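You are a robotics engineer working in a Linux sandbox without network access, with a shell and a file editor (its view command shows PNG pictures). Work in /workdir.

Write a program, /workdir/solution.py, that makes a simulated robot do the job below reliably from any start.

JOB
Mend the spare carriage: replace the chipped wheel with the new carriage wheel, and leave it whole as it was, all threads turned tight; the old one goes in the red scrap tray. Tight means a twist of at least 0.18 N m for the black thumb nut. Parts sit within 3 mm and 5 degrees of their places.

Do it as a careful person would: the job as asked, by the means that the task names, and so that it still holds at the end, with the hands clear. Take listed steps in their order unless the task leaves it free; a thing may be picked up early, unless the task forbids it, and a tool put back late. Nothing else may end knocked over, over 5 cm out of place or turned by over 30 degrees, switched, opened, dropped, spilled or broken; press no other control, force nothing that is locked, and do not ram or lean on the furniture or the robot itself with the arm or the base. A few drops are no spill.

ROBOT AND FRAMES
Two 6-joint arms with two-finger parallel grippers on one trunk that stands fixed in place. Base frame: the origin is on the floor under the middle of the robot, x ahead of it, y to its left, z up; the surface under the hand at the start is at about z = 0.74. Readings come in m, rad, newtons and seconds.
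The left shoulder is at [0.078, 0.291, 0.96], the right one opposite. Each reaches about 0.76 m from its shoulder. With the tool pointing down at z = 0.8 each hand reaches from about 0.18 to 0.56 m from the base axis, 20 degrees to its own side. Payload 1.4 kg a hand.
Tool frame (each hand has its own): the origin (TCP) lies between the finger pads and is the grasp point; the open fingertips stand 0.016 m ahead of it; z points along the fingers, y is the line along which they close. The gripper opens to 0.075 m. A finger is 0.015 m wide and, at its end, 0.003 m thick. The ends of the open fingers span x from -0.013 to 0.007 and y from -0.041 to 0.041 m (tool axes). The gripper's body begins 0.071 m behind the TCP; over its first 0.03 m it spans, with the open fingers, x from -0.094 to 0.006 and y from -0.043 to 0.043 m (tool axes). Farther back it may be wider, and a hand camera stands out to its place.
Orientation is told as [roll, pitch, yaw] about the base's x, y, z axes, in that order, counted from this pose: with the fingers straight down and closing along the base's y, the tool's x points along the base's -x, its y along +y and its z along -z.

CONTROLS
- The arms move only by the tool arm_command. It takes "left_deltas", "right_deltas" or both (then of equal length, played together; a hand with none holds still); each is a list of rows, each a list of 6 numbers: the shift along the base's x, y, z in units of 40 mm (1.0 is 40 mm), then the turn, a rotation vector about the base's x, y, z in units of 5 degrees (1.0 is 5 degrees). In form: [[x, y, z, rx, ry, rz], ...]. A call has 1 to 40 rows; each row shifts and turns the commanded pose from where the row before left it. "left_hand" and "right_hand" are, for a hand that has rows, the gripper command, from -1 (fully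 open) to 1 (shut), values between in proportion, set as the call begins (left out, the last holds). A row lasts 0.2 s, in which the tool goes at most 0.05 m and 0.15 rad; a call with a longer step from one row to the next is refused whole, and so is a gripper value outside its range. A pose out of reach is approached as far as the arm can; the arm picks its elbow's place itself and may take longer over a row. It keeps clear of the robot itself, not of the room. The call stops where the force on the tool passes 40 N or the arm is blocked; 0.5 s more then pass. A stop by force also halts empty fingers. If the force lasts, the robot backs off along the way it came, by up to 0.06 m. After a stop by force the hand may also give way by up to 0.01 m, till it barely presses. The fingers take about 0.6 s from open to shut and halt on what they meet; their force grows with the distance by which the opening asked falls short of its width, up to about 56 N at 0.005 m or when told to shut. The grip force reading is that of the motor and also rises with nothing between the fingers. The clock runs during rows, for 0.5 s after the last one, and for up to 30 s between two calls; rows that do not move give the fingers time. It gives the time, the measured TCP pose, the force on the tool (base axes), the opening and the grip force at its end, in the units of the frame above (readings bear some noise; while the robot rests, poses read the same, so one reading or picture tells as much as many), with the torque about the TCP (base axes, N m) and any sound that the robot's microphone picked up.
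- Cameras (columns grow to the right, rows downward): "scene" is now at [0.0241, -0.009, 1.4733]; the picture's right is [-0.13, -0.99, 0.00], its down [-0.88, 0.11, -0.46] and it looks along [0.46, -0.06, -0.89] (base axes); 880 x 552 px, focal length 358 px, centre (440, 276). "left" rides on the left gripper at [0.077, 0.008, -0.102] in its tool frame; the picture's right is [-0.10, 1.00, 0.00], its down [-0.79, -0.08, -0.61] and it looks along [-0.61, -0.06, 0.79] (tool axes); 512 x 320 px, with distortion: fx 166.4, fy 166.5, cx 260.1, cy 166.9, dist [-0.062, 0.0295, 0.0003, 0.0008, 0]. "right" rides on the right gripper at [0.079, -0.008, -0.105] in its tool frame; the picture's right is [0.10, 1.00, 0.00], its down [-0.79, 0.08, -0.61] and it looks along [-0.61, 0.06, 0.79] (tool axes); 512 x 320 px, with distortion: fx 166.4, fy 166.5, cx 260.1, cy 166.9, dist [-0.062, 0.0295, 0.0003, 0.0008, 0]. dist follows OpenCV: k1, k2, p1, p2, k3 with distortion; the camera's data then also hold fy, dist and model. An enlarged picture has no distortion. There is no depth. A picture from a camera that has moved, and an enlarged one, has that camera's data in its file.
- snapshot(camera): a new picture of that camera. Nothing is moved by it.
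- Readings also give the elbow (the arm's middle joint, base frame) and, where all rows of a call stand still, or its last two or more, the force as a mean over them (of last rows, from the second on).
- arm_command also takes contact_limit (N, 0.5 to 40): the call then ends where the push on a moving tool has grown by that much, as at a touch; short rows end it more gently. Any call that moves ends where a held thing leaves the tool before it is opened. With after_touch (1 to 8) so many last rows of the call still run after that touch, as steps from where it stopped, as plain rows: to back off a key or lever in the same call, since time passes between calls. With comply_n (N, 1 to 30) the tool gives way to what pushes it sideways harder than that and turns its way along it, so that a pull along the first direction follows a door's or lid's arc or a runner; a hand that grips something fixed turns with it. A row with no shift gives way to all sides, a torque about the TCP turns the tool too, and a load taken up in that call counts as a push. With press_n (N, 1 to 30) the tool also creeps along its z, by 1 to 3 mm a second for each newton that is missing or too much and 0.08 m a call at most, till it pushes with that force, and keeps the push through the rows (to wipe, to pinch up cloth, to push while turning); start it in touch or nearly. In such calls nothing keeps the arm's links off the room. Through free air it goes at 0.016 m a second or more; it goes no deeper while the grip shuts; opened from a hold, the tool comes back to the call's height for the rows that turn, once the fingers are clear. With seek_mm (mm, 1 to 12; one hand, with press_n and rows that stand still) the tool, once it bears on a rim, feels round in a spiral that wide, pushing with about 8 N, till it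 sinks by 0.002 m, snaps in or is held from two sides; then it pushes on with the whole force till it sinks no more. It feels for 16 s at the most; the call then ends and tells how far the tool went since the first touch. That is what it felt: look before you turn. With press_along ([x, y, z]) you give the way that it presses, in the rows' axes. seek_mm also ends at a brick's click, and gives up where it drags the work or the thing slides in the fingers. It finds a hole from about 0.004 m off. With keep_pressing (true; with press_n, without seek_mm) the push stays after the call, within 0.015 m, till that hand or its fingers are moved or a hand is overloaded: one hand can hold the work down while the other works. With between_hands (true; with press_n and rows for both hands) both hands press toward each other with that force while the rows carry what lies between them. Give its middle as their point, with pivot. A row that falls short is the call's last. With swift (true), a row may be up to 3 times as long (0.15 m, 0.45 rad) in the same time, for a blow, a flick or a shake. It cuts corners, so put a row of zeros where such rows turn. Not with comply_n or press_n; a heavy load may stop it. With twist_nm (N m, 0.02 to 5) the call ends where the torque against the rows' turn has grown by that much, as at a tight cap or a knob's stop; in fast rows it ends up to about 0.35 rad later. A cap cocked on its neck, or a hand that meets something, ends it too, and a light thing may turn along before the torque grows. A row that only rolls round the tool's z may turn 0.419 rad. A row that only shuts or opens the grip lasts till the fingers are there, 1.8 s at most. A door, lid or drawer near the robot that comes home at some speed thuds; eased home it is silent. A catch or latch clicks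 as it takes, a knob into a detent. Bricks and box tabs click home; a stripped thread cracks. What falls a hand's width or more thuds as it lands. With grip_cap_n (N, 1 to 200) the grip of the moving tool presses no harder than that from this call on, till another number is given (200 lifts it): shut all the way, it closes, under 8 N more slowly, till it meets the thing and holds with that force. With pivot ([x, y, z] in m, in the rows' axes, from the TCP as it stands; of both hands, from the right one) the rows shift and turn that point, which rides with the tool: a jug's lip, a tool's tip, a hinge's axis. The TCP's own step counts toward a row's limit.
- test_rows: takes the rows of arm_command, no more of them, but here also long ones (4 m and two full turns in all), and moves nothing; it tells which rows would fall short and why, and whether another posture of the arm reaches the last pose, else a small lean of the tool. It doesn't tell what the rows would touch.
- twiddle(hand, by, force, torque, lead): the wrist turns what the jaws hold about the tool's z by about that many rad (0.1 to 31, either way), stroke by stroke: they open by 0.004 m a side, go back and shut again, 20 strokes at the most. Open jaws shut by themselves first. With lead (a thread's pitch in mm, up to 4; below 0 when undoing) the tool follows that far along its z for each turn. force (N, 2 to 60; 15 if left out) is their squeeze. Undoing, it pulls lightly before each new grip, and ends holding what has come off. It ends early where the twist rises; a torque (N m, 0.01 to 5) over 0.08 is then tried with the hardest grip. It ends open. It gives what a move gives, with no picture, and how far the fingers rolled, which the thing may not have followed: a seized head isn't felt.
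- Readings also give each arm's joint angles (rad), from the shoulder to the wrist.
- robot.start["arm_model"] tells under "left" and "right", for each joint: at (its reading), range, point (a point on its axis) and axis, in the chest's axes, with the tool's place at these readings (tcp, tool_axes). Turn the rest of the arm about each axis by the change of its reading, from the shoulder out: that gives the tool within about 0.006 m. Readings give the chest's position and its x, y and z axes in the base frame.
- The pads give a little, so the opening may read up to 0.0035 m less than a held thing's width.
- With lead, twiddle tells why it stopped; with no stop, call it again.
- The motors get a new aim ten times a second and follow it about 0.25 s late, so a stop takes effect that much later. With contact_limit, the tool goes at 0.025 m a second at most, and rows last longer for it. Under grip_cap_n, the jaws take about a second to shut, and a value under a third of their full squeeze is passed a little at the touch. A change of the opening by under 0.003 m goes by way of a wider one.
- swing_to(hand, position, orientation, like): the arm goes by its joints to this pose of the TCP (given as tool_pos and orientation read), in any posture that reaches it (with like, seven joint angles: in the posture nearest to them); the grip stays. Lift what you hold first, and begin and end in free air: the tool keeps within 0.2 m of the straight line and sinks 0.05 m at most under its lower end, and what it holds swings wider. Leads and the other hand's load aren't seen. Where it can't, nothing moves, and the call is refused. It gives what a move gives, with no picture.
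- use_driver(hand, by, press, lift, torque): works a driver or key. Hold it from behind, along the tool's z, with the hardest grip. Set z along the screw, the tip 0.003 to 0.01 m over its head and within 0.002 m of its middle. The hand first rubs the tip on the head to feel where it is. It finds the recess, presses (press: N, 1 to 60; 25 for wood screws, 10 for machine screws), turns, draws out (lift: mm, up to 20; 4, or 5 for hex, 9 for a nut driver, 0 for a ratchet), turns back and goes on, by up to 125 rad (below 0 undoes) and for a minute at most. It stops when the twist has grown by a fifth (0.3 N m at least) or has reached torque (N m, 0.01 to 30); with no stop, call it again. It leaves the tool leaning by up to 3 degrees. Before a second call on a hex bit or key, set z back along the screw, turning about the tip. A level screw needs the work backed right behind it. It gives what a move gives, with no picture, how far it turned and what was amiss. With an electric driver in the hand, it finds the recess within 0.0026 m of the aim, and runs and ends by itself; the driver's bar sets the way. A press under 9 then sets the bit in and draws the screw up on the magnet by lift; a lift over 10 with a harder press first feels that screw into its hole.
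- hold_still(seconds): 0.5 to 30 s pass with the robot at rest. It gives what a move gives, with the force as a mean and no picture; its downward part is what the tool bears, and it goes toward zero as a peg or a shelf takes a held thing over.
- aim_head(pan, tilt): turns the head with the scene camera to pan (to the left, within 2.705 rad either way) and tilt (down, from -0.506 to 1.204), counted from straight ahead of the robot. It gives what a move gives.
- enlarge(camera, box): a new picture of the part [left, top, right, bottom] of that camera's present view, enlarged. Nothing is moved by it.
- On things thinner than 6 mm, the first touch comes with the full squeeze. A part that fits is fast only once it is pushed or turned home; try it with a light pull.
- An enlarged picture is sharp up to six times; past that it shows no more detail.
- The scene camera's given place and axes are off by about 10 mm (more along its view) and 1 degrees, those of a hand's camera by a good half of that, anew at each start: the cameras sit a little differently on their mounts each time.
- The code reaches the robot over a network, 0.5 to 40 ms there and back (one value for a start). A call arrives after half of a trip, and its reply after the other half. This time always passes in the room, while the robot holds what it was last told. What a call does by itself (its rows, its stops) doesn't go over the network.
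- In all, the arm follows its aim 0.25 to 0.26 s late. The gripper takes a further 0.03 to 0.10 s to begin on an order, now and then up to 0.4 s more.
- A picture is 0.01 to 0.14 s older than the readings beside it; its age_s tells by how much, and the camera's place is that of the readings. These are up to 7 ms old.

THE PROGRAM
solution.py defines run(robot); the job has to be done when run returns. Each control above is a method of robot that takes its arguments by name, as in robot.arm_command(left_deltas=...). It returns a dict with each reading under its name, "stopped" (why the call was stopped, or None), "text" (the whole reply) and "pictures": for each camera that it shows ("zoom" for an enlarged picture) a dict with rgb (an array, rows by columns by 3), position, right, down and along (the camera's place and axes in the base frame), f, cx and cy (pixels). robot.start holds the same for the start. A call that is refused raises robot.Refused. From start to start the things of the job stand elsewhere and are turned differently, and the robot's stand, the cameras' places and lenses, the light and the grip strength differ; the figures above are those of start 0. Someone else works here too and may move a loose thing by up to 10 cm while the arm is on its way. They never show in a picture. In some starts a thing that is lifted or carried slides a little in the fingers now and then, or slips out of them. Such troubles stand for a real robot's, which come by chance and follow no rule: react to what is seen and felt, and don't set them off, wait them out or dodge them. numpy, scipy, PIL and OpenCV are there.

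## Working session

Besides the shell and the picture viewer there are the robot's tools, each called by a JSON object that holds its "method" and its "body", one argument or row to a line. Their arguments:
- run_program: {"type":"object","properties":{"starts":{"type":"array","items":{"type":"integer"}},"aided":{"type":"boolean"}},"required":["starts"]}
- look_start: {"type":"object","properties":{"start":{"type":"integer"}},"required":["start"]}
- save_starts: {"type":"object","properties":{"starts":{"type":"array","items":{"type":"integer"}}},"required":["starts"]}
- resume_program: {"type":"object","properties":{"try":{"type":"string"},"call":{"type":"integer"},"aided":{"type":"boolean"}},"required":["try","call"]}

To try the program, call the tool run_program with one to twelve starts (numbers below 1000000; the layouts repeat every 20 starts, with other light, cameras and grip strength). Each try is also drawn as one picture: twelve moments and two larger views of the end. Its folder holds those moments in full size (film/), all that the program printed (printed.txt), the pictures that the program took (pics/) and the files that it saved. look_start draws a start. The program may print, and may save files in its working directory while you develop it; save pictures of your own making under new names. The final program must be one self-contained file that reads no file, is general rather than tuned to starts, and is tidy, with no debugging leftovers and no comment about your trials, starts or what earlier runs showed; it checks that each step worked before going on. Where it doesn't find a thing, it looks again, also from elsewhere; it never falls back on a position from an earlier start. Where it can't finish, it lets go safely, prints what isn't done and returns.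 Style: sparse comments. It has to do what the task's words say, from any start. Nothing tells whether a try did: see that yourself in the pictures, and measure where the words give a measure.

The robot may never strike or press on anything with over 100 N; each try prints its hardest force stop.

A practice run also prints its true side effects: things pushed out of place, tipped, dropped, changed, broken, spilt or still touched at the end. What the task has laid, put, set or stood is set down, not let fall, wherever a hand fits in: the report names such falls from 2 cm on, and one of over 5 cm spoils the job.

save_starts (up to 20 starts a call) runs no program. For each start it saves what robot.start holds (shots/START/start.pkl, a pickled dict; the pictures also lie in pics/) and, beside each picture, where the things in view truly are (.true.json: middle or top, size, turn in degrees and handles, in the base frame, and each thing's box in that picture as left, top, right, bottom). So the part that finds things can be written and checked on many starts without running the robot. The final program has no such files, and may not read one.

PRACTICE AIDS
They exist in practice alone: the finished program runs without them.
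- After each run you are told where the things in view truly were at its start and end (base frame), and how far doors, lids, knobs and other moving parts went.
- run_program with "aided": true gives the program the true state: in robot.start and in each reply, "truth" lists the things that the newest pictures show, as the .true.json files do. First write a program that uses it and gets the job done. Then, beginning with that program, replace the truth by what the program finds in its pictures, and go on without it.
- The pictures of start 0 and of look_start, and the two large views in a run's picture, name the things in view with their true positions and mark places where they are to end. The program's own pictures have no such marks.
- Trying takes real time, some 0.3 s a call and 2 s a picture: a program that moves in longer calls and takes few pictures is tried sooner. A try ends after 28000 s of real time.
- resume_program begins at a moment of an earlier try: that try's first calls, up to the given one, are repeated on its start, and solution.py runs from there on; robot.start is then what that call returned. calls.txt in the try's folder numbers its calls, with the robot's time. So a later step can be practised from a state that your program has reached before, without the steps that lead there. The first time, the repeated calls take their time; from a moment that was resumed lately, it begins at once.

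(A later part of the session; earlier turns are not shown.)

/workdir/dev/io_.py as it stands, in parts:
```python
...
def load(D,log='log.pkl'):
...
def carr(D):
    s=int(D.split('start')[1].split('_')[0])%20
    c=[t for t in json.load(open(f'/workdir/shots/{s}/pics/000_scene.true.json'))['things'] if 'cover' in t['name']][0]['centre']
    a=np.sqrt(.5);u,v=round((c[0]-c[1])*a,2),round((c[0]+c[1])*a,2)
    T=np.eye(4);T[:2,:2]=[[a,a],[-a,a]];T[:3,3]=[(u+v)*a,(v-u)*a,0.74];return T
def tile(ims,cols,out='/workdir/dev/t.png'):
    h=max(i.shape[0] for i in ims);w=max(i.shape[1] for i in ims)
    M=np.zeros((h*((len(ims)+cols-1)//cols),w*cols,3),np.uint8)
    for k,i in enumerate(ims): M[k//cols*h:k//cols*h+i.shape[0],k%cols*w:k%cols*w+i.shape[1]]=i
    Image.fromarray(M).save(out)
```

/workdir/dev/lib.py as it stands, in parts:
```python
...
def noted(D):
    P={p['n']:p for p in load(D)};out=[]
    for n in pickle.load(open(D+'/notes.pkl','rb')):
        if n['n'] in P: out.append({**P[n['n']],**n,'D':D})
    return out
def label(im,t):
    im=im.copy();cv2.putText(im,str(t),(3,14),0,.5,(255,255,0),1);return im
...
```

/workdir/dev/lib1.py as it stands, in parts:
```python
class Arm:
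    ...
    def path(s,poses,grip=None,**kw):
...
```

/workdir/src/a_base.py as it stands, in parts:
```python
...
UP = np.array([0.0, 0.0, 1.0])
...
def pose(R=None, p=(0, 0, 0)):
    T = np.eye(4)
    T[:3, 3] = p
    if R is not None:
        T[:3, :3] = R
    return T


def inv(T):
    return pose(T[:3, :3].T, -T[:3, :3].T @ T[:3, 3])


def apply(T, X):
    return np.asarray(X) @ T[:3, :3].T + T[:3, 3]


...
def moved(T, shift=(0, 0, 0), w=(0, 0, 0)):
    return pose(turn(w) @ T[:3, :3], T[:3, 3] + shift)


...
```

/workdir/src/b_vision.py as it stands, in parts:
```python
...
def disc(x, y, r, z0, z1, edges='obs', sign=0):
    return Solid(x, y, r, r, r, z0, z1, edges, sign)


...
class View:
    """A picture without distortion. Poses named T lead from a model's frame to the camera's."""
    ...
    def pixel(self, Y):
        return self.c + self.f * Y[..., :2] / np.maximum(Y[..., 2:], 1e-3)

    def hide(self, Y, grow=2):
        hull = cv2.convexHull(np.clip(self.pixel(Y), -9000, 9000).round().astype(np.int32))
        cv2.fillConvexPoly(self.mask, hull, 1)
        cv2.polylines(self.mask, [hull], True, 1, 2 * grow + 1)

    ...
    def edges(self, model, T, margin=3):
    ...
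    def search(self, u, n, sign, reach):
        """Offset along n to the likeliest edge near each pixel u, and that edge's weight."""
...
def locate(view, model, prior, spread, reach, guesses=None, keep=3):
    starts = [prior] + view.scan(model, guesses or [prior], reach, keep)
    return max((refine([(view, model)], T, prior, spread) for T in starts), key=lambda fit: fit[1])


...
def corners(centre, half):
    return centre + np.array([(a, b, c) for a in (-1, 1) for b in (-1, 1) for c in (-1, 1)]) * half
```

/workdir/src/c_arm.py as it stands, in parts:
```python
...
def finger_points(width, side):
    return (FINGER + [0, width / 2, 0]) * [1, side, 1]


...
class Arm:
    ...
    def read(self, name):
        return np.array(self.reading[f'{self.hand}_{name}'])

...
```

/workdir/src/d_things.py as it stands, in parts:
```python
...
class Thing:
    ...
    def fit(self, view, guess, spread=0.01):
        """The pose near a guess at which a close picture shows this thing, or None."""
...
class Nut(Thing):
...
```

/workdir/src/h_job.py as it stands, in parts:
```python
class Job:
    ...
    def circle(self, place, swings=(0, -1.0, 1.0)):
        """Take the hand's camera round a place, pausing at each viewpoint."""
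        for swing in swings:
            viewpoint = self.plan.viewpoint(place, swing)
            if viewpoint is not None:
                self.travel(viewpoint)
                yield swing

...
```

```bash
cd /workdir && cat src/h_job.py
```

```text
class Job:
    def __init__(self, robot):
        self.arm, self.idle_arm = Arm(robot, 'left'), Arm(robot, 'right')
        self.bench = Bench(robot, self.arm)
        self.plan = Planner(self.arm, self.bench)
        self.carriage = self.bench.carriage
        self.held, self.hold = None, None

    def prepare(self):
        self.idle_arm.stand_aside()
        self.arm.stand_aside()
        self.bench.survey()
        if not any(self.arm.find_mount() for _ in self.circle(self.bench.berth(self.carriage.cover))):
            raise Failed('the hand camera does not make out the fingers')
        if sum(self.look() is not None for _ in self.circle(self.carriage.pose)) < 2:
            raise Failed('the hand camera does not make out the carriage')

    def travel(self, T, width=None):
        self.arm.move(*self.plan.way_to(T), T, width=width)

    def circle(self, place, swings=(0, -1.0, 1.0)):
        """Take the hand's camera round a place, pausing at each viewpoint."""
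        for swing in swings:
            viewpoint = self.plan.viewpoint(place, swing)
            if viewpoint is not None:
                self.travel(viewpoint)
                yield swing

    def picture(self, points, border=4):
        view = self.arm.picture(points, border)
        note('pic', self.arm, held=self.held and self.held.name, hold=self.hold, C=self.carriage.pose, parts=[(p.name, p.pose, p.seated) for p in self.carriage.parts], tray=self.bench.tray.pose)
        if self.held is not None:
            self.held.pose = self.arm.tool @ self.hold
            view.block(self.held)
        return view

    def look(self):
        """Correct the arm's model from a picture of the carriage; return that picture, or None."""
        arm, place, model = self.arm, self.carriage.pose, self.carriage.shape()
        view = self.picture(self.carriage.box(place), 4 if len(arm.fixes) > 2 else 25)
        for part in self.carriage.parts:
            if not part.seated and self.carriage.under(part.pose):
                view.block(part)
        prior = inv(view.pose) @ place
        T, quality = locate(view, model, prior, [0.002] * 3 + [0.005] * 3, 15)
        if len(arm.fixes) < 3 or quality < 0.6:
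            guesses = [moved(prior @ spun(0.06 * a), prior[:3, 3] * 0.04 * k) for a in range(-2, 3) for k in range(-2, 3)]
            T, quality = locate(view, model, prior, [0.02] * 3 + [0.1] * 3, 75, guesses, 4)
        dbg('   look', round(quality, 2), between(arm.tool, place @ inv(T) @ inv(arm.mount)) * 1000)
        if quality < 0.6:
            return None
        view.pose = place @ inv(T)
        arm.learn(view.pose @ inv(arm.mount))
        return view

    def measure(self, thing, guess):
        view = self.picture(thing.box(guess, 0.008))
        place = thing.fit(view, guess)
        if place is None or not thing.shows(view, place):
            return False
        thing.pose = place
        thing.seated = self.carriage.seats(thing)
        if self.carriage.under(place) and self.look():
            thing.pose = self.arm.camera @ inv(view.pose) @ place
            thing.seated = self.carriage.seats(thing)
        dbg('   at', thing.name, thing.seated, thing.pose[:3, 3] * 1000, 'err', tru(thing.name, thing.pose, self.carriage.pose))
        return True

    def wide_views(self, place):
        for _ in self.circle(place):
            yield self.picture(corners(place[:3, 3], [0.15, 0.15, 0]))
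        self.arm.stand_aside()
        yield from self.bench.views()

    def clues(self, thing):
        yield thing.pose
        if thing.seat is not None and apart(thing.pose, self.carriage.seat_of(thing)) < 0.03:
            yield self.carriage.seat_of(thing)
        for view in self.wide_views(thing.pose):
            yield from self.bench.candidates(thing, view)

    def find(self, thing):
        if not (self.measure(thing, thing.pose)
                or any(self.measure(thing, guess) for guess in self.clues(thing) for _ in self.circle(guess, [0]))):
            raise Failed(f'the {thing.name} was not found')

    def take(self, part, *targets):
        arm, plan, expected = self.arm, self.plan, part.pose
        hold = plan.hold_between(part, expected, *targets)
        if hold is None:
            hold = plan.hold_between(part, expected, self.bench.berth(part))
        if hold is None:
            raise Failed(f'the hand does not get at the {part.name}')
        grasp = plan.tool_at(part, expected, hold)[1]
        self.travel(moved(grasp, expected[:3, 2] * 0.036), part.width + 0.018)
        if not self.measure(part, expected) or apart(expected, part.pose) > 0.01:
            raise Upset(f'the {part.name} has moved')
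        grasp, axis = part.pose @ inv(expected) @ grasp, part.pose[:3, 2]
        arm.settle(moved(grasp, axis * 0.015), tries=2)
        short = arm.land(grasp)
        dbg('   landed', between(grasp, arm.tool)[:3] * 1000, arm.read('contact_force'))
        if short < 0.004:
            if isinstance(part, Nut) and self.carriage.seats(part, THREAD + 0.002):
                seat = self.carriage.seat_of(part)
                grasp = Wrench(arm, seat, hold).undo(max(part.pose[2, 3] - seat[2, 3], 0))
            else:
                arm.grip(0, 4)
                hold = inv(arm.tool) @ grasp @ hold
                hold[1, 3] = 0
        dbg('   gripped', arm.width)
        if short >= 0.004 or abs(arm.width - part.width) > 0.003:
            plan.shunned.append(grasp)
            raise Upset(f'the fingers missed the {part.name}')
        self.held, self.hold, part.seated = part, hold, False
        arm.move(moved(grasp, UP * 0.045), pace=0.006)

    def hover(self, part, place, height):
        """Carry the held part over a place and see how it sits in the fingers; return the tool's goal."""
        goal = self.plan.tool_at(part, place, self.hold)[1]
        if goal is None:
            raise Upset(f'the {part.name} needs another grip')
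        self.travel(moved(goal, UP * height))
        if self.carriage.under(place):
            self.look()
        expected = self.arm.tool @ self.hold
        seen = part.fit(self.arm.picture(part.box(expected, 0.005)), expected, 0.004)
        note('held', self.arm, held=part.name, hold=self.hold)
        if seen is None:
            return goal
        dbg('   in hand err', tru(part.name, seen, self.carriage.pose))
        target, self.hold = goal @ self.hold, inv(self.arm.tool) @ seen
        return target @ inv(self.hold)

    def lose_hold(self):
        part, self.held = self.held, None
        place = self.arm.tool @ self.hold
        middle = apply(place, UP * part.half[2] * MM)
        rim = apply(place, np.pad(part.model[0].P, ((0, 0), (0, 1))))
        floor = min(place[2, 3], self.bench.heights(rim, part, 1000).max())
        part.pose = spun(heading(place[:, 0]), [*middle[:2], floor])

    def release(self, play=0.014):
        width = self.held.width + play
        self.lose_hold()
        self.arm.let_go(width)
        self.arm.move(moved(self.arm.tool, UP * 0.04), pace=0.012)

    def park(self, part):
        berth = self.bench.berth(part)
        goal = moved(self.hover(part, berth, 0.025), -UP * 0.001)
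        short = self.arm.land(goal, 1)
        dbg('   down', between(goal, self.arm.tool)[:3] * 1000, self.arm.read('contact_force'))
        if short > 0.007:
            self.bench.blocked.append((berth, part))
            raise Upset('the place on the table is taken')
        self.release()

    def feel_in(self, goal, within):
        """Lower the held part to a goal, feeling round in a spiral where it stands on a tip."""
        arm = self.arm
        for radius in (0.003, 0.007, None):
            short = arm.land(goal, 1)
            dbg('   in', between(goal, arm.tool)[:3] * 1000, arm.read('contact_force'))
            if short < within:
                return
            if radius:
                spiral = [turn(UP * 0.8 * k) @ [radius * min(k + 6, 30, 8 * (30 - k)) / 30, 0, short] for k in range(31)]
                arm.send(arm.pressing([arm.joints_near(moved(goal, shift), arm.q) for shift in spiral], 3))
        raise Upset(f'the {self.held.name} does not go on')

    def put_on(self, part):
        arm, seat = self.arm, self.carriage.seat_of(part)
        goal = self.hover(part, seat, part.hover + 0.008)
        arm.settle(moved(goal, UP * part.hover), 0.0008)
        if isinstance(part, Nut):
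            self.feel_in(moved(goal, UP * (THREAD - 0.001)), 0.004)
            if not Wrench(arm, seat, self.hold).start():
                raise Upset('the nut has not caught its thread')
        else:
            self.feel_in(moved(goal, UP * (part.hover - 0.02)), 0.005)
            self.feel_in(moved(goal, -UP * 0.001), 0.003)
        self.release()

    def scrap(self, part):
        arm, tray = self.arm, self.bench.tray
        for _ in self.circle(tray.pose, [0]):
            self.find(tray)
        expected, goal = tray.pose, self.plan.tool_in_tray(part, self.hold)
        if goal is None:
            raise Failed('the tray is out of reach')
        self.travel(moved(goal, UP * 0.04))
        if not self.measure(tray, expected) or apart(tray.pose, expected) > 0.012:
            raise Upset('the tray has moved')
        goal = moved(goal, between(expected, tray.pose)[:3])
        arm.settle(moved(goal, UP * 0.02), 0.002, 2)
        short = arm.land(goal, 1)
        dbg('   tray', between(goal, arm.tool)[:3] * 1000, arm.read('contact_force'))
        if short > 0.012:
            self.plan.shunned.append(goal)
            raise Upset('the hand does not get down into the tray')
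        self.release(0.01)

    def back_off(self):
        arm = self.arm
        if self.held is not None and abs(arm.width - self.held.width) > 0.004:
            self.lose_hold()
        if self.held is None:
            arm.grip(arm.width + 0.014, grip_cap_n=200)
        arm.move(moved(arm.tool, UP * np.clip(CRUISE - arm.tool[2, 3], 0, 0.035)), pace=0.008)

    def bring(self, part, deliver, arrived, *targets):
        """Take a part and deliver it, again and again till it is seen to have arrived."""
        misses = 0
        for _ in range(8):
            try:
                if self.held is None:
                    self.take(part, *targets)
                    misses = 0
                (deliver if misses < 2 else self.park)(part)
            except Upset as trouble:
                print(f'{part.name}: {trouble}')
                dbg('UPSET', trouble)
                misses += 1
                with suppress(Upset):
                    self.back_off()
            with suppress(Upset):
                if self.held is None:
                    self.find(part)
                    if arrived(part):
                        return
        raise Failed(f'the {part.name} did not get to its place')

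    def take_off(self, part):
        self.bring(part, self.park, lambda p: p.pose[2, 3] < TABLE + 0.007 and tilt(p.pose) < 0.15, self.bench.berth(part))

    def fit_on(self, part):
        rise = THREAD + 0.002 if isinstance(part, Nut) else 0.002
        self.bring(part, self.put_on, lambda p: self.carriage.seats(p, rise), self.carriage.seat_of(part))

    def screw_on(self, nut):
        seat = self.carriage.seat_of(nut)
        for _ in range(4):
            if not self.carriage.seats(nut, THREAD + 0.002):
                self.fit_on(nut)
            wrench = Wrench(self.arm, seat, self.plan.hold_between(nut, seat))
            height, tight = np.clip(nut.pose[2, 3] - seat[2, 3], 0, THREAD), False
            with suppress(Upset):
                self.travel(wrench.at(wrench.swing, height + 0.025), 0.044)
                self.arm.land(wrench.at(wrench.swing, height))
                wrench.do_up(height)
                tight = True
                self.arm.let_go(0.044)
            with suppress(Upset):
                self.back_off()
                self.find(nut)
                if tight and nut.seated:
                    return
        raise Failed('a nut is not tight on its seat')

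    def scrap_chipped_wheel(self):
        carriage, old = self.carriage, ChippedWheel()
        for _ in self.circle(carriage.pose):
            view = self.look()
            worn = [wheel for wheel in carriage.wheels if view is not None and old.shows(view, wheel.pose)]
            if len(worn) == 1:
                break
        else:
            raise Failed('no wheel looks chipped')
        old.seat, old.pose, old.seated = worn[0].seat, worn[0].pose, True
        carriage.parts[carriage.parts.index(worn[0])] = old
        self.bench.spare.seat = old.seat
        self.bring(old, self.scrap, self.bench.tray.holds)

    def leave(self):
        with suppress(Upset):
            if self.held is not None:
                self.park(self.held)
        with suppress(Upset):
            self.back_off()
            self.arm.move(self.plan.over(self.arm.tool))
            self.arm.stand_aside()


def run(robot):
    job = Job(robot)
    carriage = job.carriage
    steps = [('find the things', job.prepare)]
    steps += [(f'take a {p.name} off', job.take_off, p) for p in (*carriage.nuts, *carriage.collars, carriage.cover)]
    steps += [('put the chipped wheel in the tray', job.scrap_chipped_wheel)]
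    steps += [(f'fit a {p.name}', job.fit_on, p) for p in (job.bench.spare, carriage.cover, *carriage.collars[::-1])]
    steps += [('screw a thumb nut tight', job.screw_on, p) for p in carriage.nuts[::-1]]
    while steps:
        _, action, *parts = steps[0]
        dbg('STEP', _)
        try:
            action(*parts)
        except (Failed, Upset, robot.Refused) as trouble:
            print(f'Stopped: {trouble}. Not done: ' + '; '.join(name for name, *_ in steps) + '.')
            dbg('FAILED', trouble, __import__('traceback').format_exc())
            break
        steps.pop(0)
    job.leave()
```

```bash
cd /workdir && cat dev/wrap.py dev/sum.py dev/o.sh dev/lib.py dev/build.sh; ls dev runs | head -80; python3 dev/sum.py 013
```

```text
import pickle as _pk, time as _tm
np.set_printoptions(precision=1,suppress=True,linewidth=200)
class _Log:
    def __init__(s,r):
        s._r=r;s.start=r.start;s.Refused=r.Refused;s.log=[];s.n=0;s.last=r.start;s.truth=r.start.get('truth',[])
        _pk.dump(dict(r.start),open('start.pkl','wb'))
    def __getattr__(s,name):
        def f(**kw):
            r=getattr(s._r,name)(**kw);s.n+=1
            if 'left_tool_pos' in r:s.last=r
            s.truth=r.get('truth',[])
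            e={k:v for k,v in r.items() if k in('text','truth','stopped')}
            e['pictures']={c:{k:v for k,v in p.items() if k!='rgb'} for c,p in r['pictures'].items()}
            s.log.append((s.n,name,kw,e,{k:v for k,v in s.last.items() if k not in('pictures','text','truth')}))
            ex=[x for x in r['text'].split('\n') if not x.startswith(('left_','right_','time','chest','head','left joints','right joints','taken','stops so far')) and 'times; it has' not in x]
            if ex or r['stopped']: dbg('   TEXT',name,ex,r['stopped'])
            return r
        return f
_R=None
def dbg(*a):
    with open('out.txt','a') as f: print(f"[{_R.n} {_R.last['time']:.0f}s]",*a,file=f)
def tru(name,place,C):
    key={'new wheel':'carriage wheel'}.get(name,name);h={'thumb nut':.0083,'collar':.0045,'cover plate':.015,'scrap tray':.015}.get(name,.007)
    T=[t for t in _R.truth if key in t['name'] and 'centre' in t]
    c=[t for t in _R.start.get('truth',[]) if 'cover' in t['name']]
    if not T or not c: return None
    c=c[0]['centre'];a=np.sqrt(.5);u,v=round((c[0]-c[1])*a,2),round((c[0]+c[1])*a,2)
    p=apply(spun(-np.pi/4,[(u+v)*a,(v-u)*a,.74])@inv(C)@place,UP*h)
    t=min(T,key=lambda t:np.linalg.norm(p-t['centre']))
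    return f"{((p-t['centre'])*1000).round(1)} tilt {t['tilt']}"
_N=[]
def note(tag,A,**k): _N.append(dict(n=_R.n,tag=tag,tool=A.tool,mount=A.mount,width=A.width,hand=A.hand,**k))
_run=run
def run(robot):
    global _R
    _R=_Log(robot)
    try: _run(_R)
    except Exception:
        import traceback;dbg(traceback.format_exc());raise
    finally: _pk.dump(_R.log,open('log.pkl','wb'));_pk.dump(_N,open('notes.pkl','wb'))
import sys,glob,re,numpy as np
for D in sorted(glob.glob(f'/workdir/runs/{sys.argv[1]}_*'),key=lambda d:int(d.split('start')[1])):
    L=open(D+'/out.txt').read().split('\n')
    lk=[float(l.split('look ')[1].split()[0]) for l in L if '  look ' in l]
    ft=[(float(re.search(r'fit [a-z ]+ ([\d.]+)',l).group(1)),l.split()[0][1:],l.split('fit ')[1][:6]) for l in L if '  fit ' in l]
    ins=sum('  in [' in l for l in L)
    print(D.split('/')[-1],L[-2].split(']')[0],'look',min(lk,default=0),'fit',[f for f in ft if f[0]<.75],'ins',ins,'tight',sum('  tight' in l for l in L))
    for l in L:
        if 'UPSET' in l or 'FAILED' in l or ('TEXT' in l and 'torque grew' not in l and 'left the tool' not in l) or ('  fit ' in l and l.endswith('False')): print('     ',re.sub(' +',' ',l)[:130])
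#!/bin/bash
cat runs/$1/out.txt | sed 's/  */ /g; s/, /,/g; s/\[ /[/g; s/ \]/]/g; s/\([[ ,(-]\)0\.\([0-9]\)/\1.\2/g; s/\([0-9]\)\.\([] ]\)/\1\2/g; s/^\[\([0-9]*\) [0-9]*s\]/\1/; s/thumb //; s/ plate//; s/True/T/; s/False/F/'
import sys,os
sys.path.insert(0,'/workdir/dev')
for f in sorted(os.listdir('/workdir/src')):
    if f.endswith('.py'): exec(compile(open('/workdir/src/'+f).read(),'/workdir/src/'+f,'exec'))
from io_ import *
np.set_printoptions(precision=2,suppress=True,linewidth=200)
class Fake:
    def __init__(s,D): s.start=pickle.load(open(D+'/start.pkl','rb'))
def dbg(*a): pass
def tru(*a): return []
def draw(v,model,T,col=(0,255,0),im=None,k=1):
    im=cv2.resize(v.rgb,None,fx=k,fy=k,interpolation=cv2.INTER_CUBIC) if im is None else im
    for u in v.edges(model,T)[1]:
        x,y=((u+.5)*k-.5).round().astype(int); im[y,x]=col
    return im
def noted(D):
    P={p['n']:p for p in load(D)};out=[]
    for n in pickle.load(open(D+'/notes.pkl','rb')):
        if n['n'] in P: out.append({**P[n['n']],**n,'D':D})
    return out
def label(im,t):
    im=im.copy();cv2.putText(im,str(t),(3,14),0,.5,(255,255,0),1);return im
def truth0(D,name):
    s=int(D.split('start')[1].split('_')[0])%20
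    T=[t for f in glob.glob(f'/workdir/shots/{s}/pics/*.true.json') for t in json.load(open(f))['things']]
    T+=[t for l in pickle.load(open(D+'/log.pkl','rb'))[:12] for t in l[3].get('truth') or []]
    return [t for t in T if name in t['name'] and 'centre' in t]
WH=[(.267,.101),(.494,.24),(.36,.083),(.326,.105),(.298,.206),(.514,.128),(.4,.453),(.487,.193),(.512,.232),(.343,-.082),(.332,.212),(.501,.233),(.543,.288),(.516,.215),(.534,.115),(.239,.166),(.358,.354),(.387,.157),(.278,.152),(.483,.242)]
TR=[(.578,-.086),(.656,-.028),(.566,.308),(.644,.051),(.564,-.027),(.665,-.065),(.724,.088),(.61,-.019),(.655,.023),(.585,.078),(.591,-.052),(.588,-.114),(.717,.083),(.584,-.149),(.594,-.13),(.544,.137),(.666,.028),(.701,-.002),(.711,.029),(.553,-.092)]
def lay(D): return int(D.split('start')[1].split('_')[0])%20
def note(*a,**k): pass
#!/bin/bash
cd /workdir
if [ "$1" = final ]; then cat src/*.py | grep -vE '^\s*(dbg|note)\(' > solution.py; else cat src/*.py dev/wrap.py > solution.py; fi
python3 -c "import ast;ast.parse(open('solution.py').read())" && wc -l solution.py
dev:
a1.py
a10.py
a11.py
a2.py
a3.py
a4.py
a5.py
a6.py
a7.py
a8.py
a9.py
b1.py
b2.py
b3.py
b4.py
b5.py
b6.py
b7.py
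b8.py
ba.py
build.sh
e1.py
e2.py
e3.py
e4.py
e5.py
e6.py
e7.py
e8.py
ed.py
geo.py
he.pkl
io_.py
kd.pkl
kin.py
lib.py
lib0.py
lib1.py
m0.png
m1.png
m2.png
m3.png
m4.png
mont.py
o.sh
poses.pkl
probe.pkl
scenes.pkl
sum.py
t.png
t0.png
t1.png
t2.png
tile.py
vis.py
wrap.py

runs:
002_start0
003_start0
004_start0
005_start0
006_start0
006_start2
006_start5
007_start0
007_start1
007_start11
007_start2
007_start4
007_start5
007_start7
007_start8
008_start1
009_start10
009_start12
009_start13
009_start3
009_start6
013_start0 [484 1059s look 0.9 fit [(0.0, '260', 'thumb '), (0.0, '263', 'thumb '), (0.0, '265', 'thumb '), (0.63, '286', 'thumb '), (0.64, '310', 'thumb '), (0.74, '335', 'thumb ')] ins 13 tight 2
      [129 337s] TEXT arm_command ['stopped in row 26 (left hand): the force on the tool passed its limit at 40 N (the readings are from
      [129 337s] UPSET stopped in row 26 (left hand): the force on the tool passed its limit at 40 N (the readings are from after the st
      [260 552s] fit thumb nut 0.0 [-0. 0. 0. 0. -0. -0.] False
      [260 552s] UPSET the thumb nut has moved
      [263 555s] fit thumb nut 0.0 [-0. 0. 0. 0. -0. -0.] False
      [265 558s] fit thumb nut 0.0 [ 0. 0. 0. -0. 0. 0.] False
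013_start5 [465 1034s look 0.88 fit [(0.48, '173', 'chippe'), (0.7, '286', 'thumb ')] ins 11 tight 2
013_start6 [276 578s look 0.88 fit [(0.31, '226', 'scrap '), (0.3, '269', 'scrap ')] ins 0 tight 0
      [208 453s] fit cover plate 0.93 [ 0.2 -0.3 -0.2 -1. -1.3 3.8] False
      [226 484s] fit scrap tray 0.31 [ 1.1 -19.5 -6.2 0.2 1.5 80.7] False
      [226 484s] UPSET the tray has moved
      [228 489s] TEXT arm_command ['stopped in row 14 (left hand): the arm was blocked; the commanded pose is now the measured one'] sto
      [228 489s] UPSET stopped in row 14 (left hand): the arm was blocked; the commanded pose is now the measured one
      [247 523s] TEXT arm_command ['stopped in row 15 (left hand): the arm was blocked; the commanded pose is now the measured one'] sto
      [247 523s] UPSET stopped in row 15 (left hand): the arm was blocked; the commanded pose is now the measured one
      [249 529s] TEXT arm_command ['stopped in row 13 (left hand): the arm was blocked; the commanded pose is now the measured one'] sto
      [249 529s] UPSET stopped in row 13 (left hand): the arm was blocked; the commanded pose is now the measured one
      [250 530s] TEXT arm_command ['stopped in row 2 (left hand): the arm was blocked; the commanded pose is now the measured one'] stop
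      [269 563s] fit scrap tray 0.3 [ 13.2 -18.9 -23.5 0.9 1.4 135.3] False
      [269 563s] UPSET the tray has moved
      [270 565s] TEXT arm_command ['stopped in row 6 (left hand): the arm was blocked; the commanded pose is now the measured one'] stop
      [271 569s] TEXT arm_command ['stopped in row 15 (left hand): the arm was blocked; the commanded pose is now the measured one'] sto
      [271 569s] UPSET stopped in row 15 (left hand): the arm was blocked; the commanded pose is now the measured one
      [272 570s] FAILED the chipped wheel did not get to its place Traceback (most recent call last):
013_start9 [500 1081s look 0.89 fit [] ins 17 tight 2
      [169 395s] fit cover plate 0.9 [-0.2 0.3 0.1 -0. -0.9 7.2] False
      [236 512s] fit cover plate 0.92 [-0.1 0.4 -0.2 1.7 0.3 0.2] False
      [270 576s] UPSET the collar does not go on
013_start11 [582 1157s look 0.88 fit [(0.55, '59', 'thumb '), (0.73, '62', 'thumb '), (0.58, '65', 'thumb '), (0.59, '71', 'thumb '), (0.55, '77', 'thumb '), (0.57, '83', 'thumb '), (0.54, '89', 'thumb '), (0.74, '92', 'thumb '), (0.56, '95', 'thumb '), (0.71, '98', 'thumb '), (0.61, '101', 'thumb '), (0.16, '252', 'cover '), (0.12, '255', 'cover '), (0.14, '257', 'cover '), (0.47, '339', 'thumb '), (0.71, '469', 'thumb '), (0.68, '489', 'thumb ')] ins 11 tight 3
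      [59 164s] UPSET the thumb nut has moved
      [65 169s] UPSET the thumb nut has moved
      [71 174s] UPSET the thumb nut has moved
      [77 178s] UPSET the thumb nut has moved
      [83 182s] UPSET the thumb nut has moved
      [89 187s] UPSET the thumb nut has moved
      [95 191s] UPSET the thumb nut has moved
      [202 414s] fit cover plate 0.92 [-0.1 0.2 -0. -0.1 -0.7 9.1] False
      [252 499s] fit cover plate 0.16 [-12. -13.6 6.9 0.3 0. -43.8] False
      [252 499s] UPSET the cover plate has moved
      [255 502s] fit cover plate 0.12 [ -4.7 -2.5 14.6 -0.7 0.7 -150.6] False
      [257 506s] fit cover plate 0.14 [ -1.6 1.9 -25.5 0.3 0.4 -44.3] False
      [271 528s] fit cover plate 0.88 [-0.5 0.6 0.2 -0.7 -0.9 -0.2] False
013_start12 [543 1171s look 0.89 fit [(0.73, '291', 'thumb ')] ins 14 tight 2
      [157 382s] fit cover plate 0.89 [ 0. 0.1 -0. -1.3 -1.4 -1.4] False
      [215 482s] fit cover plate 0.92 [ 0.4 -0.4 0.2 -0.2 0.2 -2.8] False
013_start13 [668 1366s look 0.89 fit [(0.67, '59', 'thumb '), (0.41, '266', 'scrap '), (0.71, '314', 'scrap '), (0.27, '435', 'thumb '), (0.25, '437', 'thumb '), (0.72, '439', 'thumb '), (0.63, '583', 'thumb ')] ins 10 tight 2
      [238 498s] fit cover plate 0.89 [ 0.3 -0.4 -0.8 -1.5 -1.1 0.3] False
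      [261 538s] UPSET the hand does not get down into the tray
      [266 554s] UPSET the tray has moved
      [287 594s] UPSET the tray has moved
      [288 596s] TEXT arm_command ['stopped in row 6 (left hand): the arm was blocked; the commanded pose is now the measured one'] stop
      [289 603s] TEXT arm_command ['stopped in row 26 (left hand): the arm was blocked; the commanded pose is now the measured one'] sto
      [289 603s] UPSET stopped in row 26 (left hand): the arm was blocked; the commanded pose is now the measured one
      [311 642s] TEXT arm_command ['stopped in row 10 (left hand): the arm was blocked; the commanded pose is now the measured one'] sto
      [311 642s] UPSET stopped in row 10 (left hand): the arm was blocked; the commanded pose is now the measured one
      [356 726s] fit cover plate 0.89 [ 0.4 -0.4 -0.1 -0.1 2.8 -2.8] False
      [435 854s] fit thumb nut 0.27 [ 8.1 -1.3 7.6 -0. 0.1 -0. ] False
      [437 858s] fit thumb nut 0.25 [19.4 -0.5 -7.6 0.1 0.2 0. ] False
013_start14 [556 1190s look 0.88 fit [(0.01, '68', 'thumb '), (0.01, '70', 'thumb '), (0.67, '150', 'thumb '), (0.19, '222', 'chippe'), (0.7, '459', 'thumb ')] ins 16 tight 2
      [65 177s] UPSET stopped in row 22 (left hand): the held thing left the tool; the commanded pose is now the measured one
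      [68 180s] fit thumb nut 0.01 [ 5. -6.4 6.1 0. 0. -0. ] False
      [70 183s] fit thumb nut 0.01 [ 6.2 -6.2 6.1 0. 0. -0. ] False
      [222 486s] fit chipped wheel 0.19 [12.7 -4.3 0.1 -0.3 0.1 -0. ] False
013_start16 [526 1155s look 0.9 fit [(0.74, '467', 'thumb ')] ins 16 tight 2
      [149 373s] fit cover plate 0.92 [-0.5 0.5 -0.3 0.3 -3.3 5.7] False
      [208 473s] fit cover plate 0.91 [ 0.7 -0.8 0.1 0.1 0.7 -1.3] False
      [455 972s] UPSET the thumb nut does not go on
013_start17 [480 1059s look 0.84 fit [(0.56, '186', 'chippe')] ins 15 tight 2
      [160 385s] fit cover plate 0.84 [-0.3 0.5 -0. 0.1 -0.9 8.6] False
      [224 493s] fit cover plate 0.88 [-0.5 0.7 0.3 -0.3 -1.6 1.1] False
013_start18  look 0.94 fit [] ins 0 tight 0
      [143 356s] fit collar 0.92 [ 0.7 0.8 -0.6 0.2 -0.3 1.6] False
      [145 359s] fit collar 0.95 [-0.8 2.1 -0.9 0.1 -0. 0.4] False
      [151 369s] fit collar 0.93 [-1.2 0.3 2.9 0.1 -0. 0.3] False
      [162 384s] fit collar 0.93 [-4.3 2.4 -1.2 0.1 -0.1 0. ] False
      [164 385s] FAILED the collar was not found Traceback (most recent call last):
013_start19 [502 1099s look 0.89 fit [(0.74, '193', 'chippe'), (0.64, '306', 'thumb ')] ins 13 tight 2
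      [167 393s] fit cover plate 0.92 [ 0. 0.1 0.1 -0.9 -0.9 4.8] False
      [228 499s] fit cover plate 0.91 [-0.3 0.6 0.8 -0.3 -0.6 -1.9] False
```

```bash
cd /workdir && cat dev/io_.py | head -60; cat > dev/c1.py <<'E'
exec(open('/workdir/dev/lib.py').read())
def show(D,ns):
    P={p['n']:p for p in load('/workdir/runs/'+D)}
    return [label(P[n]['rgb'],f'{D[4:]} {n}') for n in ns if n in P]
if __name__=='__main__':
    ims=[]
    for a in sys.argv[1:]:
        D,ns=a.split(':');ims+=show(D,[int(n) for n in ns.split(',')])
    tile([cv2.resize(i,(400,250),interpolation=cv2.INTER_AREA) for i in ims],4)
E
python3 dev/c1.py 013_start18:143,145,151,162 013_start11:59,62,65,101 013_start0:260,263,265,286 013_start11:252,255,257 013_start13:435
```

```text
import sys,glob,json,pickle,os
sys.path.insert(0,'/workdir/dev')
import numpy as np,cv2
from PIL import Image
def load(D,log='log.pkl'):
    L=pickle.load(open(D+'/'+log,'rb'))
    fs=sorted((f for f in glob.glob(D+'/pics/*.png') if not os.path.basename(f).startswith('000')),key=lambda f:int(os.path.basename(f).split('_')[0]))
    P=[l for l in L if l[1] in('enlarge','snapshot')]
    fs=fs[len(fs)-len(P):]
    out=[]
    for l,f in zip(P,fs):
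        pic=dict(list(l[3]['pictures'].values())[0]);pic['rgb']=np.array(Image.open(f).convert('RGB'))
        out.append(dict(n=l[0],name=l[1],cam=l[2]['camera'],pic=pic,last=l[4],file=f,truth=l[3].get('truth')))
    return out
def start(D): return pickle.load(open(f"/workdir/shots/{int(D.split('start')[1].split('_')[0])%20}/start.pkl",'rb'))
def carr(D):
    s=int(D.split('start')[1].split('_')[0])%20
    c=[t for t in json.load(open(f'/workdir/shots/{s}/pics/000_scene.true.json'))['things'] if 'cover' in t['name']][0]['centre']
    a=np.sqrt(.5);u,v=round((c[0]-c[1])*a,2),round((c[0]+c[1])*a,2)
    T=np.eye(4);T[:2,:2]=[[a,a],[-a,a]];T[:3,3]=[(u+v)*a,(v-u)*a,0.74];return T
def tile(ims,cols,out='/workdir/dev/t.png'):
    h=max(i.shape[0] for i in ims);w=max(i.shape[1] for i in ims)
    M=np.zeros((h*((len(ims)+cols-1)//cols),w*cols,3),np.uint8)
    for k,i in enumerate(ims): M[k//cols*h:k//cols*h+i.shape[0],k%cols*w:k%cols*w+i.shape[1]]=i
    Image.fromarray(M).save(out)Traceback (most recent call last):
  File "/workdir/dev/c1.py", line 8, in <module>
    D,ns=a.split(':');ims+=show(D,[int(n) for n in ns.split(',')])
                           ~~~~^^^^^^^^^^^^^^^^^^^^^^^^^^^^^^^^^^^
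  File "/workdir/dev/c1.py", line 4, in show
    return [label(P[n]['rgb'],f'{D[4:]} {n}') for n in ns if n in P]
                  ~~~~^^^^^^^
KeyError: 'rgb'
```

```bash
cd /workdir && sed -i "s/P\[n\]\['rgb'\]/P[n]['pic']['rgb']/" dev/c1.py && python3 dev/c1.py 013_start18:143,145,151,162 013_start11:59,62,65,101 013_start0:260,263,265,286 013_start11:252,255,257 013_start13:435
```

```text
(no output)
```

View /workdir/dev/t.png

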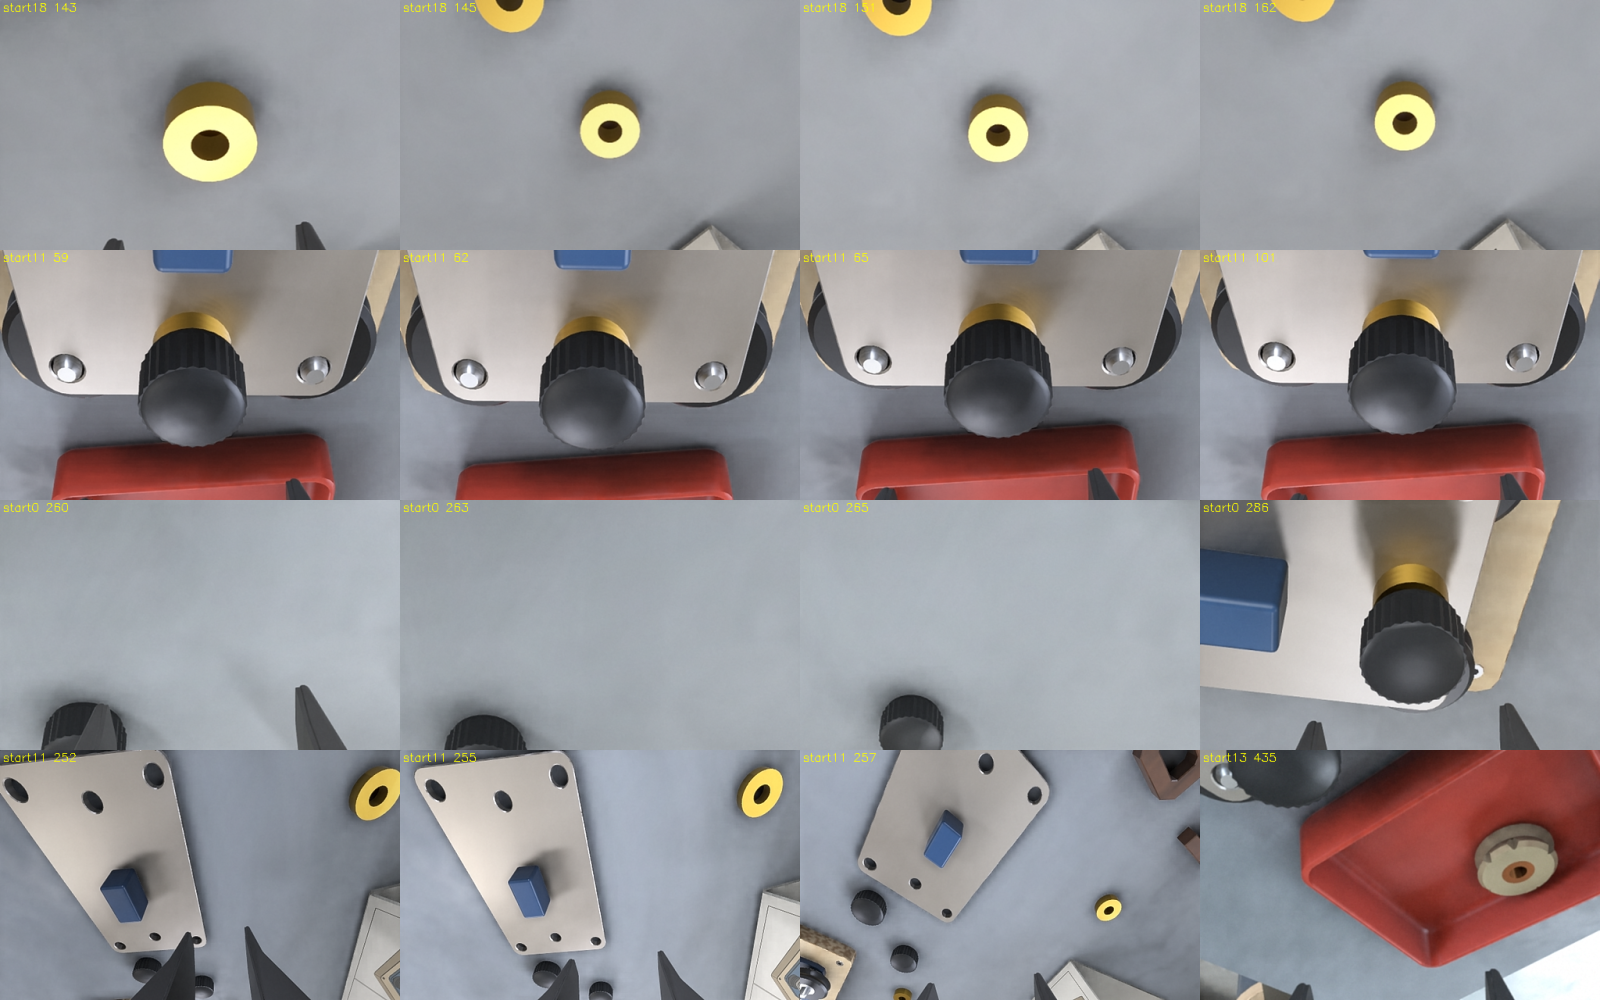

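```bash
cd /workdir && cat > dev/c2.py <<'E'
exec(open('/workdir/dev/lib.py').read())
def handview(n):
    v=View(n['pic']);v.pose=n['tool']@n['mount'];w=n['width'];M=n['mount']
    for side in (-1, 1):
        rim = apply(inv(M), finger_points(w, side))
        root = apply(inv(M), [(x, side * (w / 2 + y), -0.06) for x in (0.007, -0.07) for y in (0.002, 0.026)])
        v.hide(rim[1:6]);v.hide(np.vstack([rim[[0, 1, 5, 6]], root]))
    v.hide(apply(inv(M), corners([-0.044, 0, -0.068], [0.05, 0.06, 0.008])))
    return v
if __name__=='__main__':
  ims=[]
  for D,k,i in (('013_start11',59,1),('013_start0',286,1),('013_start0',310,1),('013_start11',339,1),('013_start13',59,1),('013_start19',306,1)):
    N={n['n']:n for n in noted('/workdir/runs/'+D)};n=N[k];v=handview(n)
    nut=Nut()
    g=n['parts'][i][1] if n['tag']=='pic' else n['tool']@n['hold']
    prior=inv(v.pose)@g
    T,q=locate(v,nut.model,prior,[.01]*3+[.003,.003,.2],60,[moved(prior,prior[:3,3]*k) for k in (-.08,-.04,0,.04,.08)])
    X,u,nn,s=v.edges(nut.model,T);off,w=v.search(u,nn,s,2)
    im=v.rgb.copy()
    for uu,o,ww in zip(u,off,w): cv2.circle(im,tuple(int(a) for a in uu.round()),1,(0,255,0) if abs(o)<1.2 and ww>.5 else (255,255,0) if abs(o)<1.2 else (255,0,0),-1)
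    print(D,k,n['tag'],q,im.shape,v.f)
    ims.append(label(im,f'{D} {k} {q:.2f}'))
  tile(ims,3)
E
python3 dev/c2.py; bash dev/o.sh 013_start13 | awk '$1>=420 && $1<=445'
```

```text
013_start11 59 pic 0.5495603680610657 (320, 512, 3) 719.5
013_start0 286 pic 0.6270831227302551 (320, 512, 3) 859.5
013_start0 310 pic 0.6431591510772705 (320, 512, 3) 885.4
013_start11 339 held 0.4797123670578003 (320, 512, 3) 737.9
013_start13 59 pic 0.6691932678222656 (320, 512, 3) 786.2
013_start19 306 pic 0.6350393295288086 (320, 512, 3) 869.7
420 gripped .0259
423 look .95 [-.2 1.4 -1.2 1.5 4 .9]
424 fit nut .81 [.5 -.3 -.5 -.3 -.4 0] T
424 in hand err [.5 .4 .1] tilt 0
429 in [.8 .1 .2] [1.2 -.2 -.6]
431 started 7.8 [5.3 .8 8.5] .0259
435 fit nut .27 [8.1 -1.3 7.6 -0 .1 -0] F
437 fit nut .25 [19.4 -.5 -7.6 .1 .2 0] F
439 fit nut .72 [.3 .3 5.8 -.3 -.3 .3] T
440 look .96 [.8 -.3 .8 -3.2 -.1 .7]
440 at nut F [471.1 -6.5 808.7] err [1 -.3 -1] tilt 0
445 do 0 6.4 [2.3 3.3 6.5] -.79 .0272 .08 .05
```

View /workdir/dev/t.png

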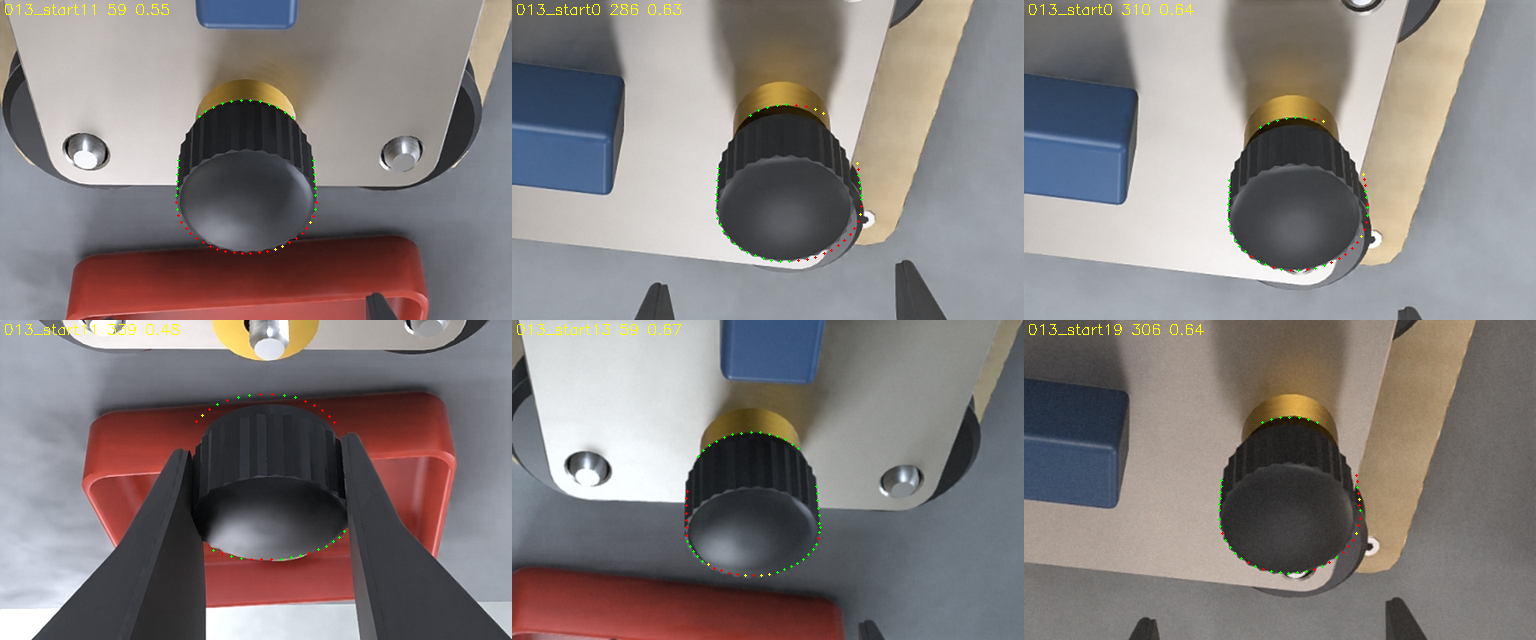

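```bash
cd /workdir && ls runs | sed 's/_start/:/' | tr '\n' ' '; cat > dev/c3.py <<'E'
exec(open('/workdir/dev/c2.py').read().split("if __name__")[0])
import re
H={'thumb nut':.0083,'collar':.0045,'cover plate':.015,'scrap tray':.015}
CL={'thumb nut':Nut,'collar':Collar,'cover plate':Cover,'scrap tray':Tray,'new wheel':Wheel,'chipped wheel':ChippedWheel}
def cases(D):
    if not os.path.exists(D+'/notes.pkl'): return []
    N={n['n']:n for n in noted(D)};out=[]
    L=open(D+'/out.txt').read().split('\n')
    looks={int(l.split()[0][1:]):np.array(l.split('look')[1].split('[')[1].strip(' ]').split(),float)/1000 for l in L if '  look ' in l}
    C=[n['C'] for n in N.values() if 'C' in n][0]
    for l in L:
        m=re.search(r'\[(\d+) .*  fit ([a-z ]+) ([\d.]+)',l)
        if not m or int(m[1]) not in N: continue
        k,name=int(m[1]),m[2];n=N[k];v=View(n['pic']);v.pose=n['tool']@n['mount']
        if n['tag']=='held': g=n['tool']@n['hold']
        elif name=='scrap tray': g=n['tray']
        else: g=min((p[1] for p in n['parts'] if p[0]==name),key=lambda T:np.linalg.norm(v.pixel(apply(inv(v.pose),T[:3,3]))-v.size/2))
        cam=None
        if k+1 in looks: cam=moved(n['tool'],looks[k+1][:3],looks[k+1][3:])@n['mount']
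        elif k-1 in looks: cam=v.pose
        T=[t for t in n['truth'] or [] if {'new wheel':'carriage wheel'}.get(name,name) in t['name'] and 'centre' in t]
        tr=[apply(inv(cam if cam is not None else v.pose)@C@inv(carr(D)),t['centre']) for t in T]
        out.append(dict(n=n,name=name,g=g,tr=tr,exact=cam is not None,q=float(m[3]),id=(D.split('/')[-1],k)))
    return out
if __name__=='__main__':
    A=[]
    for D in sorted(glob.glob('/workdir/runs/01[0-9]_*')):
        try: A+=cases(D)
        except Exception as e: print(D,repr(e))
    pickle.dump(A,open('/tmp/cases.pkl','wb'))
    for name in CL: print(name,sum(a['name']==name for a in A),sum(a['name']==name and a['exact'] for a in A))
E
python3 dev/c3.py; nproc
```

```text
002:0 003:0 004:0 005:0 006:0 006:2 006:5 007:0 007:1 007:11 007:2 007:4 007:5 007:7 007:8 008:1 009:10 009:12 009:13 009:3 009:6 009:9 010:0 010:14 010:15 010:17 010:18 010:2 010:4 011:20 011:21 011:23 011:24 011:25 011:27 012:15 012:2 012:5 013:0 013:11 013:12 013:13 013:14 013:16 013:17 013:18 013:19 013:5 013:6 013:9 /workdir/runs/010_start0 IndexError('list index out of range')
/workdir/runs/010_start14 IndexError('list index out of range')
/workdir/runs/010_start15 IndexError('list index out of range')
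/workdir/runs/010_start17 IndexError('list index out of range')
/workdir/runs/010_start18 IndexError('list index out of range')
/workdir/runs/010_start2 IndexError('list index out of range')
/workdir/runs/010_start4 IndexError('list index out of range')
/workdir/runs/011_start20 IndexError('list index out of range')
/workdir/runs/011_start21 IndexError('list index out of range')
/workdir/runs/011_start23 IndexError('list index out of range')
/workdir/runs/011_start24 IndexError('list index out of range')
/workdir/runs/011_start25 IndexError('list index out of range')
/workdir/runs/011_start27 IndexError('list index out of range')
thumb nut 246 147
collar 173 84
cover plate 87 42
scrap tray 39 0
new wheel 39 26
chipped wheel 43 14
2
```

```bash
cd /workdir && cat > dev/c4.py <<'E'
exec(open('/workdir/dev/c3.py').read().split("\nif __name__")[0])
A=[a for a in pickle.load(open('/tmp/cases.pkl','rb')) if a['name']=='thumb nut']
def err(a,v,place):
    p=apply(inv(v.pose)@place,UP*H.get(a['name'],.007))
    return min((v.pose[:3,:3]@(p-t) for t in a['tr']),key=np.linalg.norm)*1000 if a['tr'] else np.full(3,np.nan)
Q=[]
def dbg(*a): Q.append(a[2])
def ev(tag,model,A=A,thing=None):
    R=[]
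    for a in A:
        if 'v' not in a: a['v']=handview(a['n'])
        v=a['v'];t=thing or Nut()
        if model: t.model=model
        p=t.fit(v,a['g'],.004 if a['n']['tag']=='held' else .01)
        v.channels=None
        e=err(a,v,p) if p is not None else np.full(3,np.nan)
        R.append((Q[-1],*e,a['exact'],a['n']['tag']=='held',np.linalg.norm(err(a,v,a['g']))))
    R=np.array(R);there=R[:,6]<14
    for nm,m in (('held',R[:,5]>0),('free',R[:,5]==0)):
        m=m&there;e=R[m&(R[:,4]>0),1:4];xy=np.linalg.norm(e[:,:2],axis=1)
        print(tag,nm,'q',np.percentile(R[m,0],[0,2,10,50]),'xy',np.nanpercentile(xy,[50,90,98,100]) if len(e) else 0,'z',np.nanpercentile(e[:,2],[0,5,50,95,100]) if len(e) else 0,'none',np.isnan(R[m,1]).sum())
    print('   absent',R[~there,0])
    return R
if __name__=='__main__':
    ev('old',None)
    ev('top',[disc(0,0,13.1,0,3,'b',1),disc(0,0,13.9,3,15,'s',1),disc(0,0,13.7,15,15,'t')])
    ev('both',[disc(0,0,13.1,0,3,'b',1),disc(0,0,13.9,3,15,'os',1),disc(0,0,13.7,15,15,'t')])
    ims=[]
    for a in A[::31]:
        ims.append(np.clip(255*(a['n']['pic']['rgb'][40:300,126:386]/255.)**.6,0,255).astype(np.uint8))
    tile([cv2.resize(i,None,fx=1.5,fy=1.5,interpolation=cv2.INTER_CUBIC) for i in ims],4)
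E
time python3 dev/c4.py
```

```text
old held q [0.47 0.71 0.92 1.  ] xy [0.89 1.24 1.51 1.73] z [-0.47 -0.25  0.3   1.19  1.35] none 1
old free q [0.25 0.55 0.7  0.93] xy [0.61 1.47 5.29 8.23] z [-1.73 -0.37  0.69  2.78  8.23] none 9
   absent [0.   0.   0.   0.   0.01 0.01 0.  ]
top held q [0.61 0.69 0.71 0.77] xy [0.84 1.36 1.8  2.2 ] z [-0.04  0.12  0.91  1.58  1.87] none 0
top free q [0.17 0.67 0.75 0.85] xy [0.78 1.4  1.89 5.11] z [-0.16  0.33  1.27  2.03  7.96] none 2
   absent [0.07 0.   0.09 0.   0.08 0.08 0.  ]
both held q [0.58 0.67 0.74 0.82] xy [0.77 1.28 1.6  2.05] z [-0.25 -0.05  0.64  1.38  1.63] none 1
both free q [0.26 0.64 0.73 0.84] xy [0.61 1.17 1.68 5.15] z [-0.43 -0.06  0.83  1.62  7.65] none 2
   absent [0.04 0.   0.06 0.   0.06 0.07 0.  ]
real	0m46.998s
user	0m43.621s
sys	0m3.544s
```

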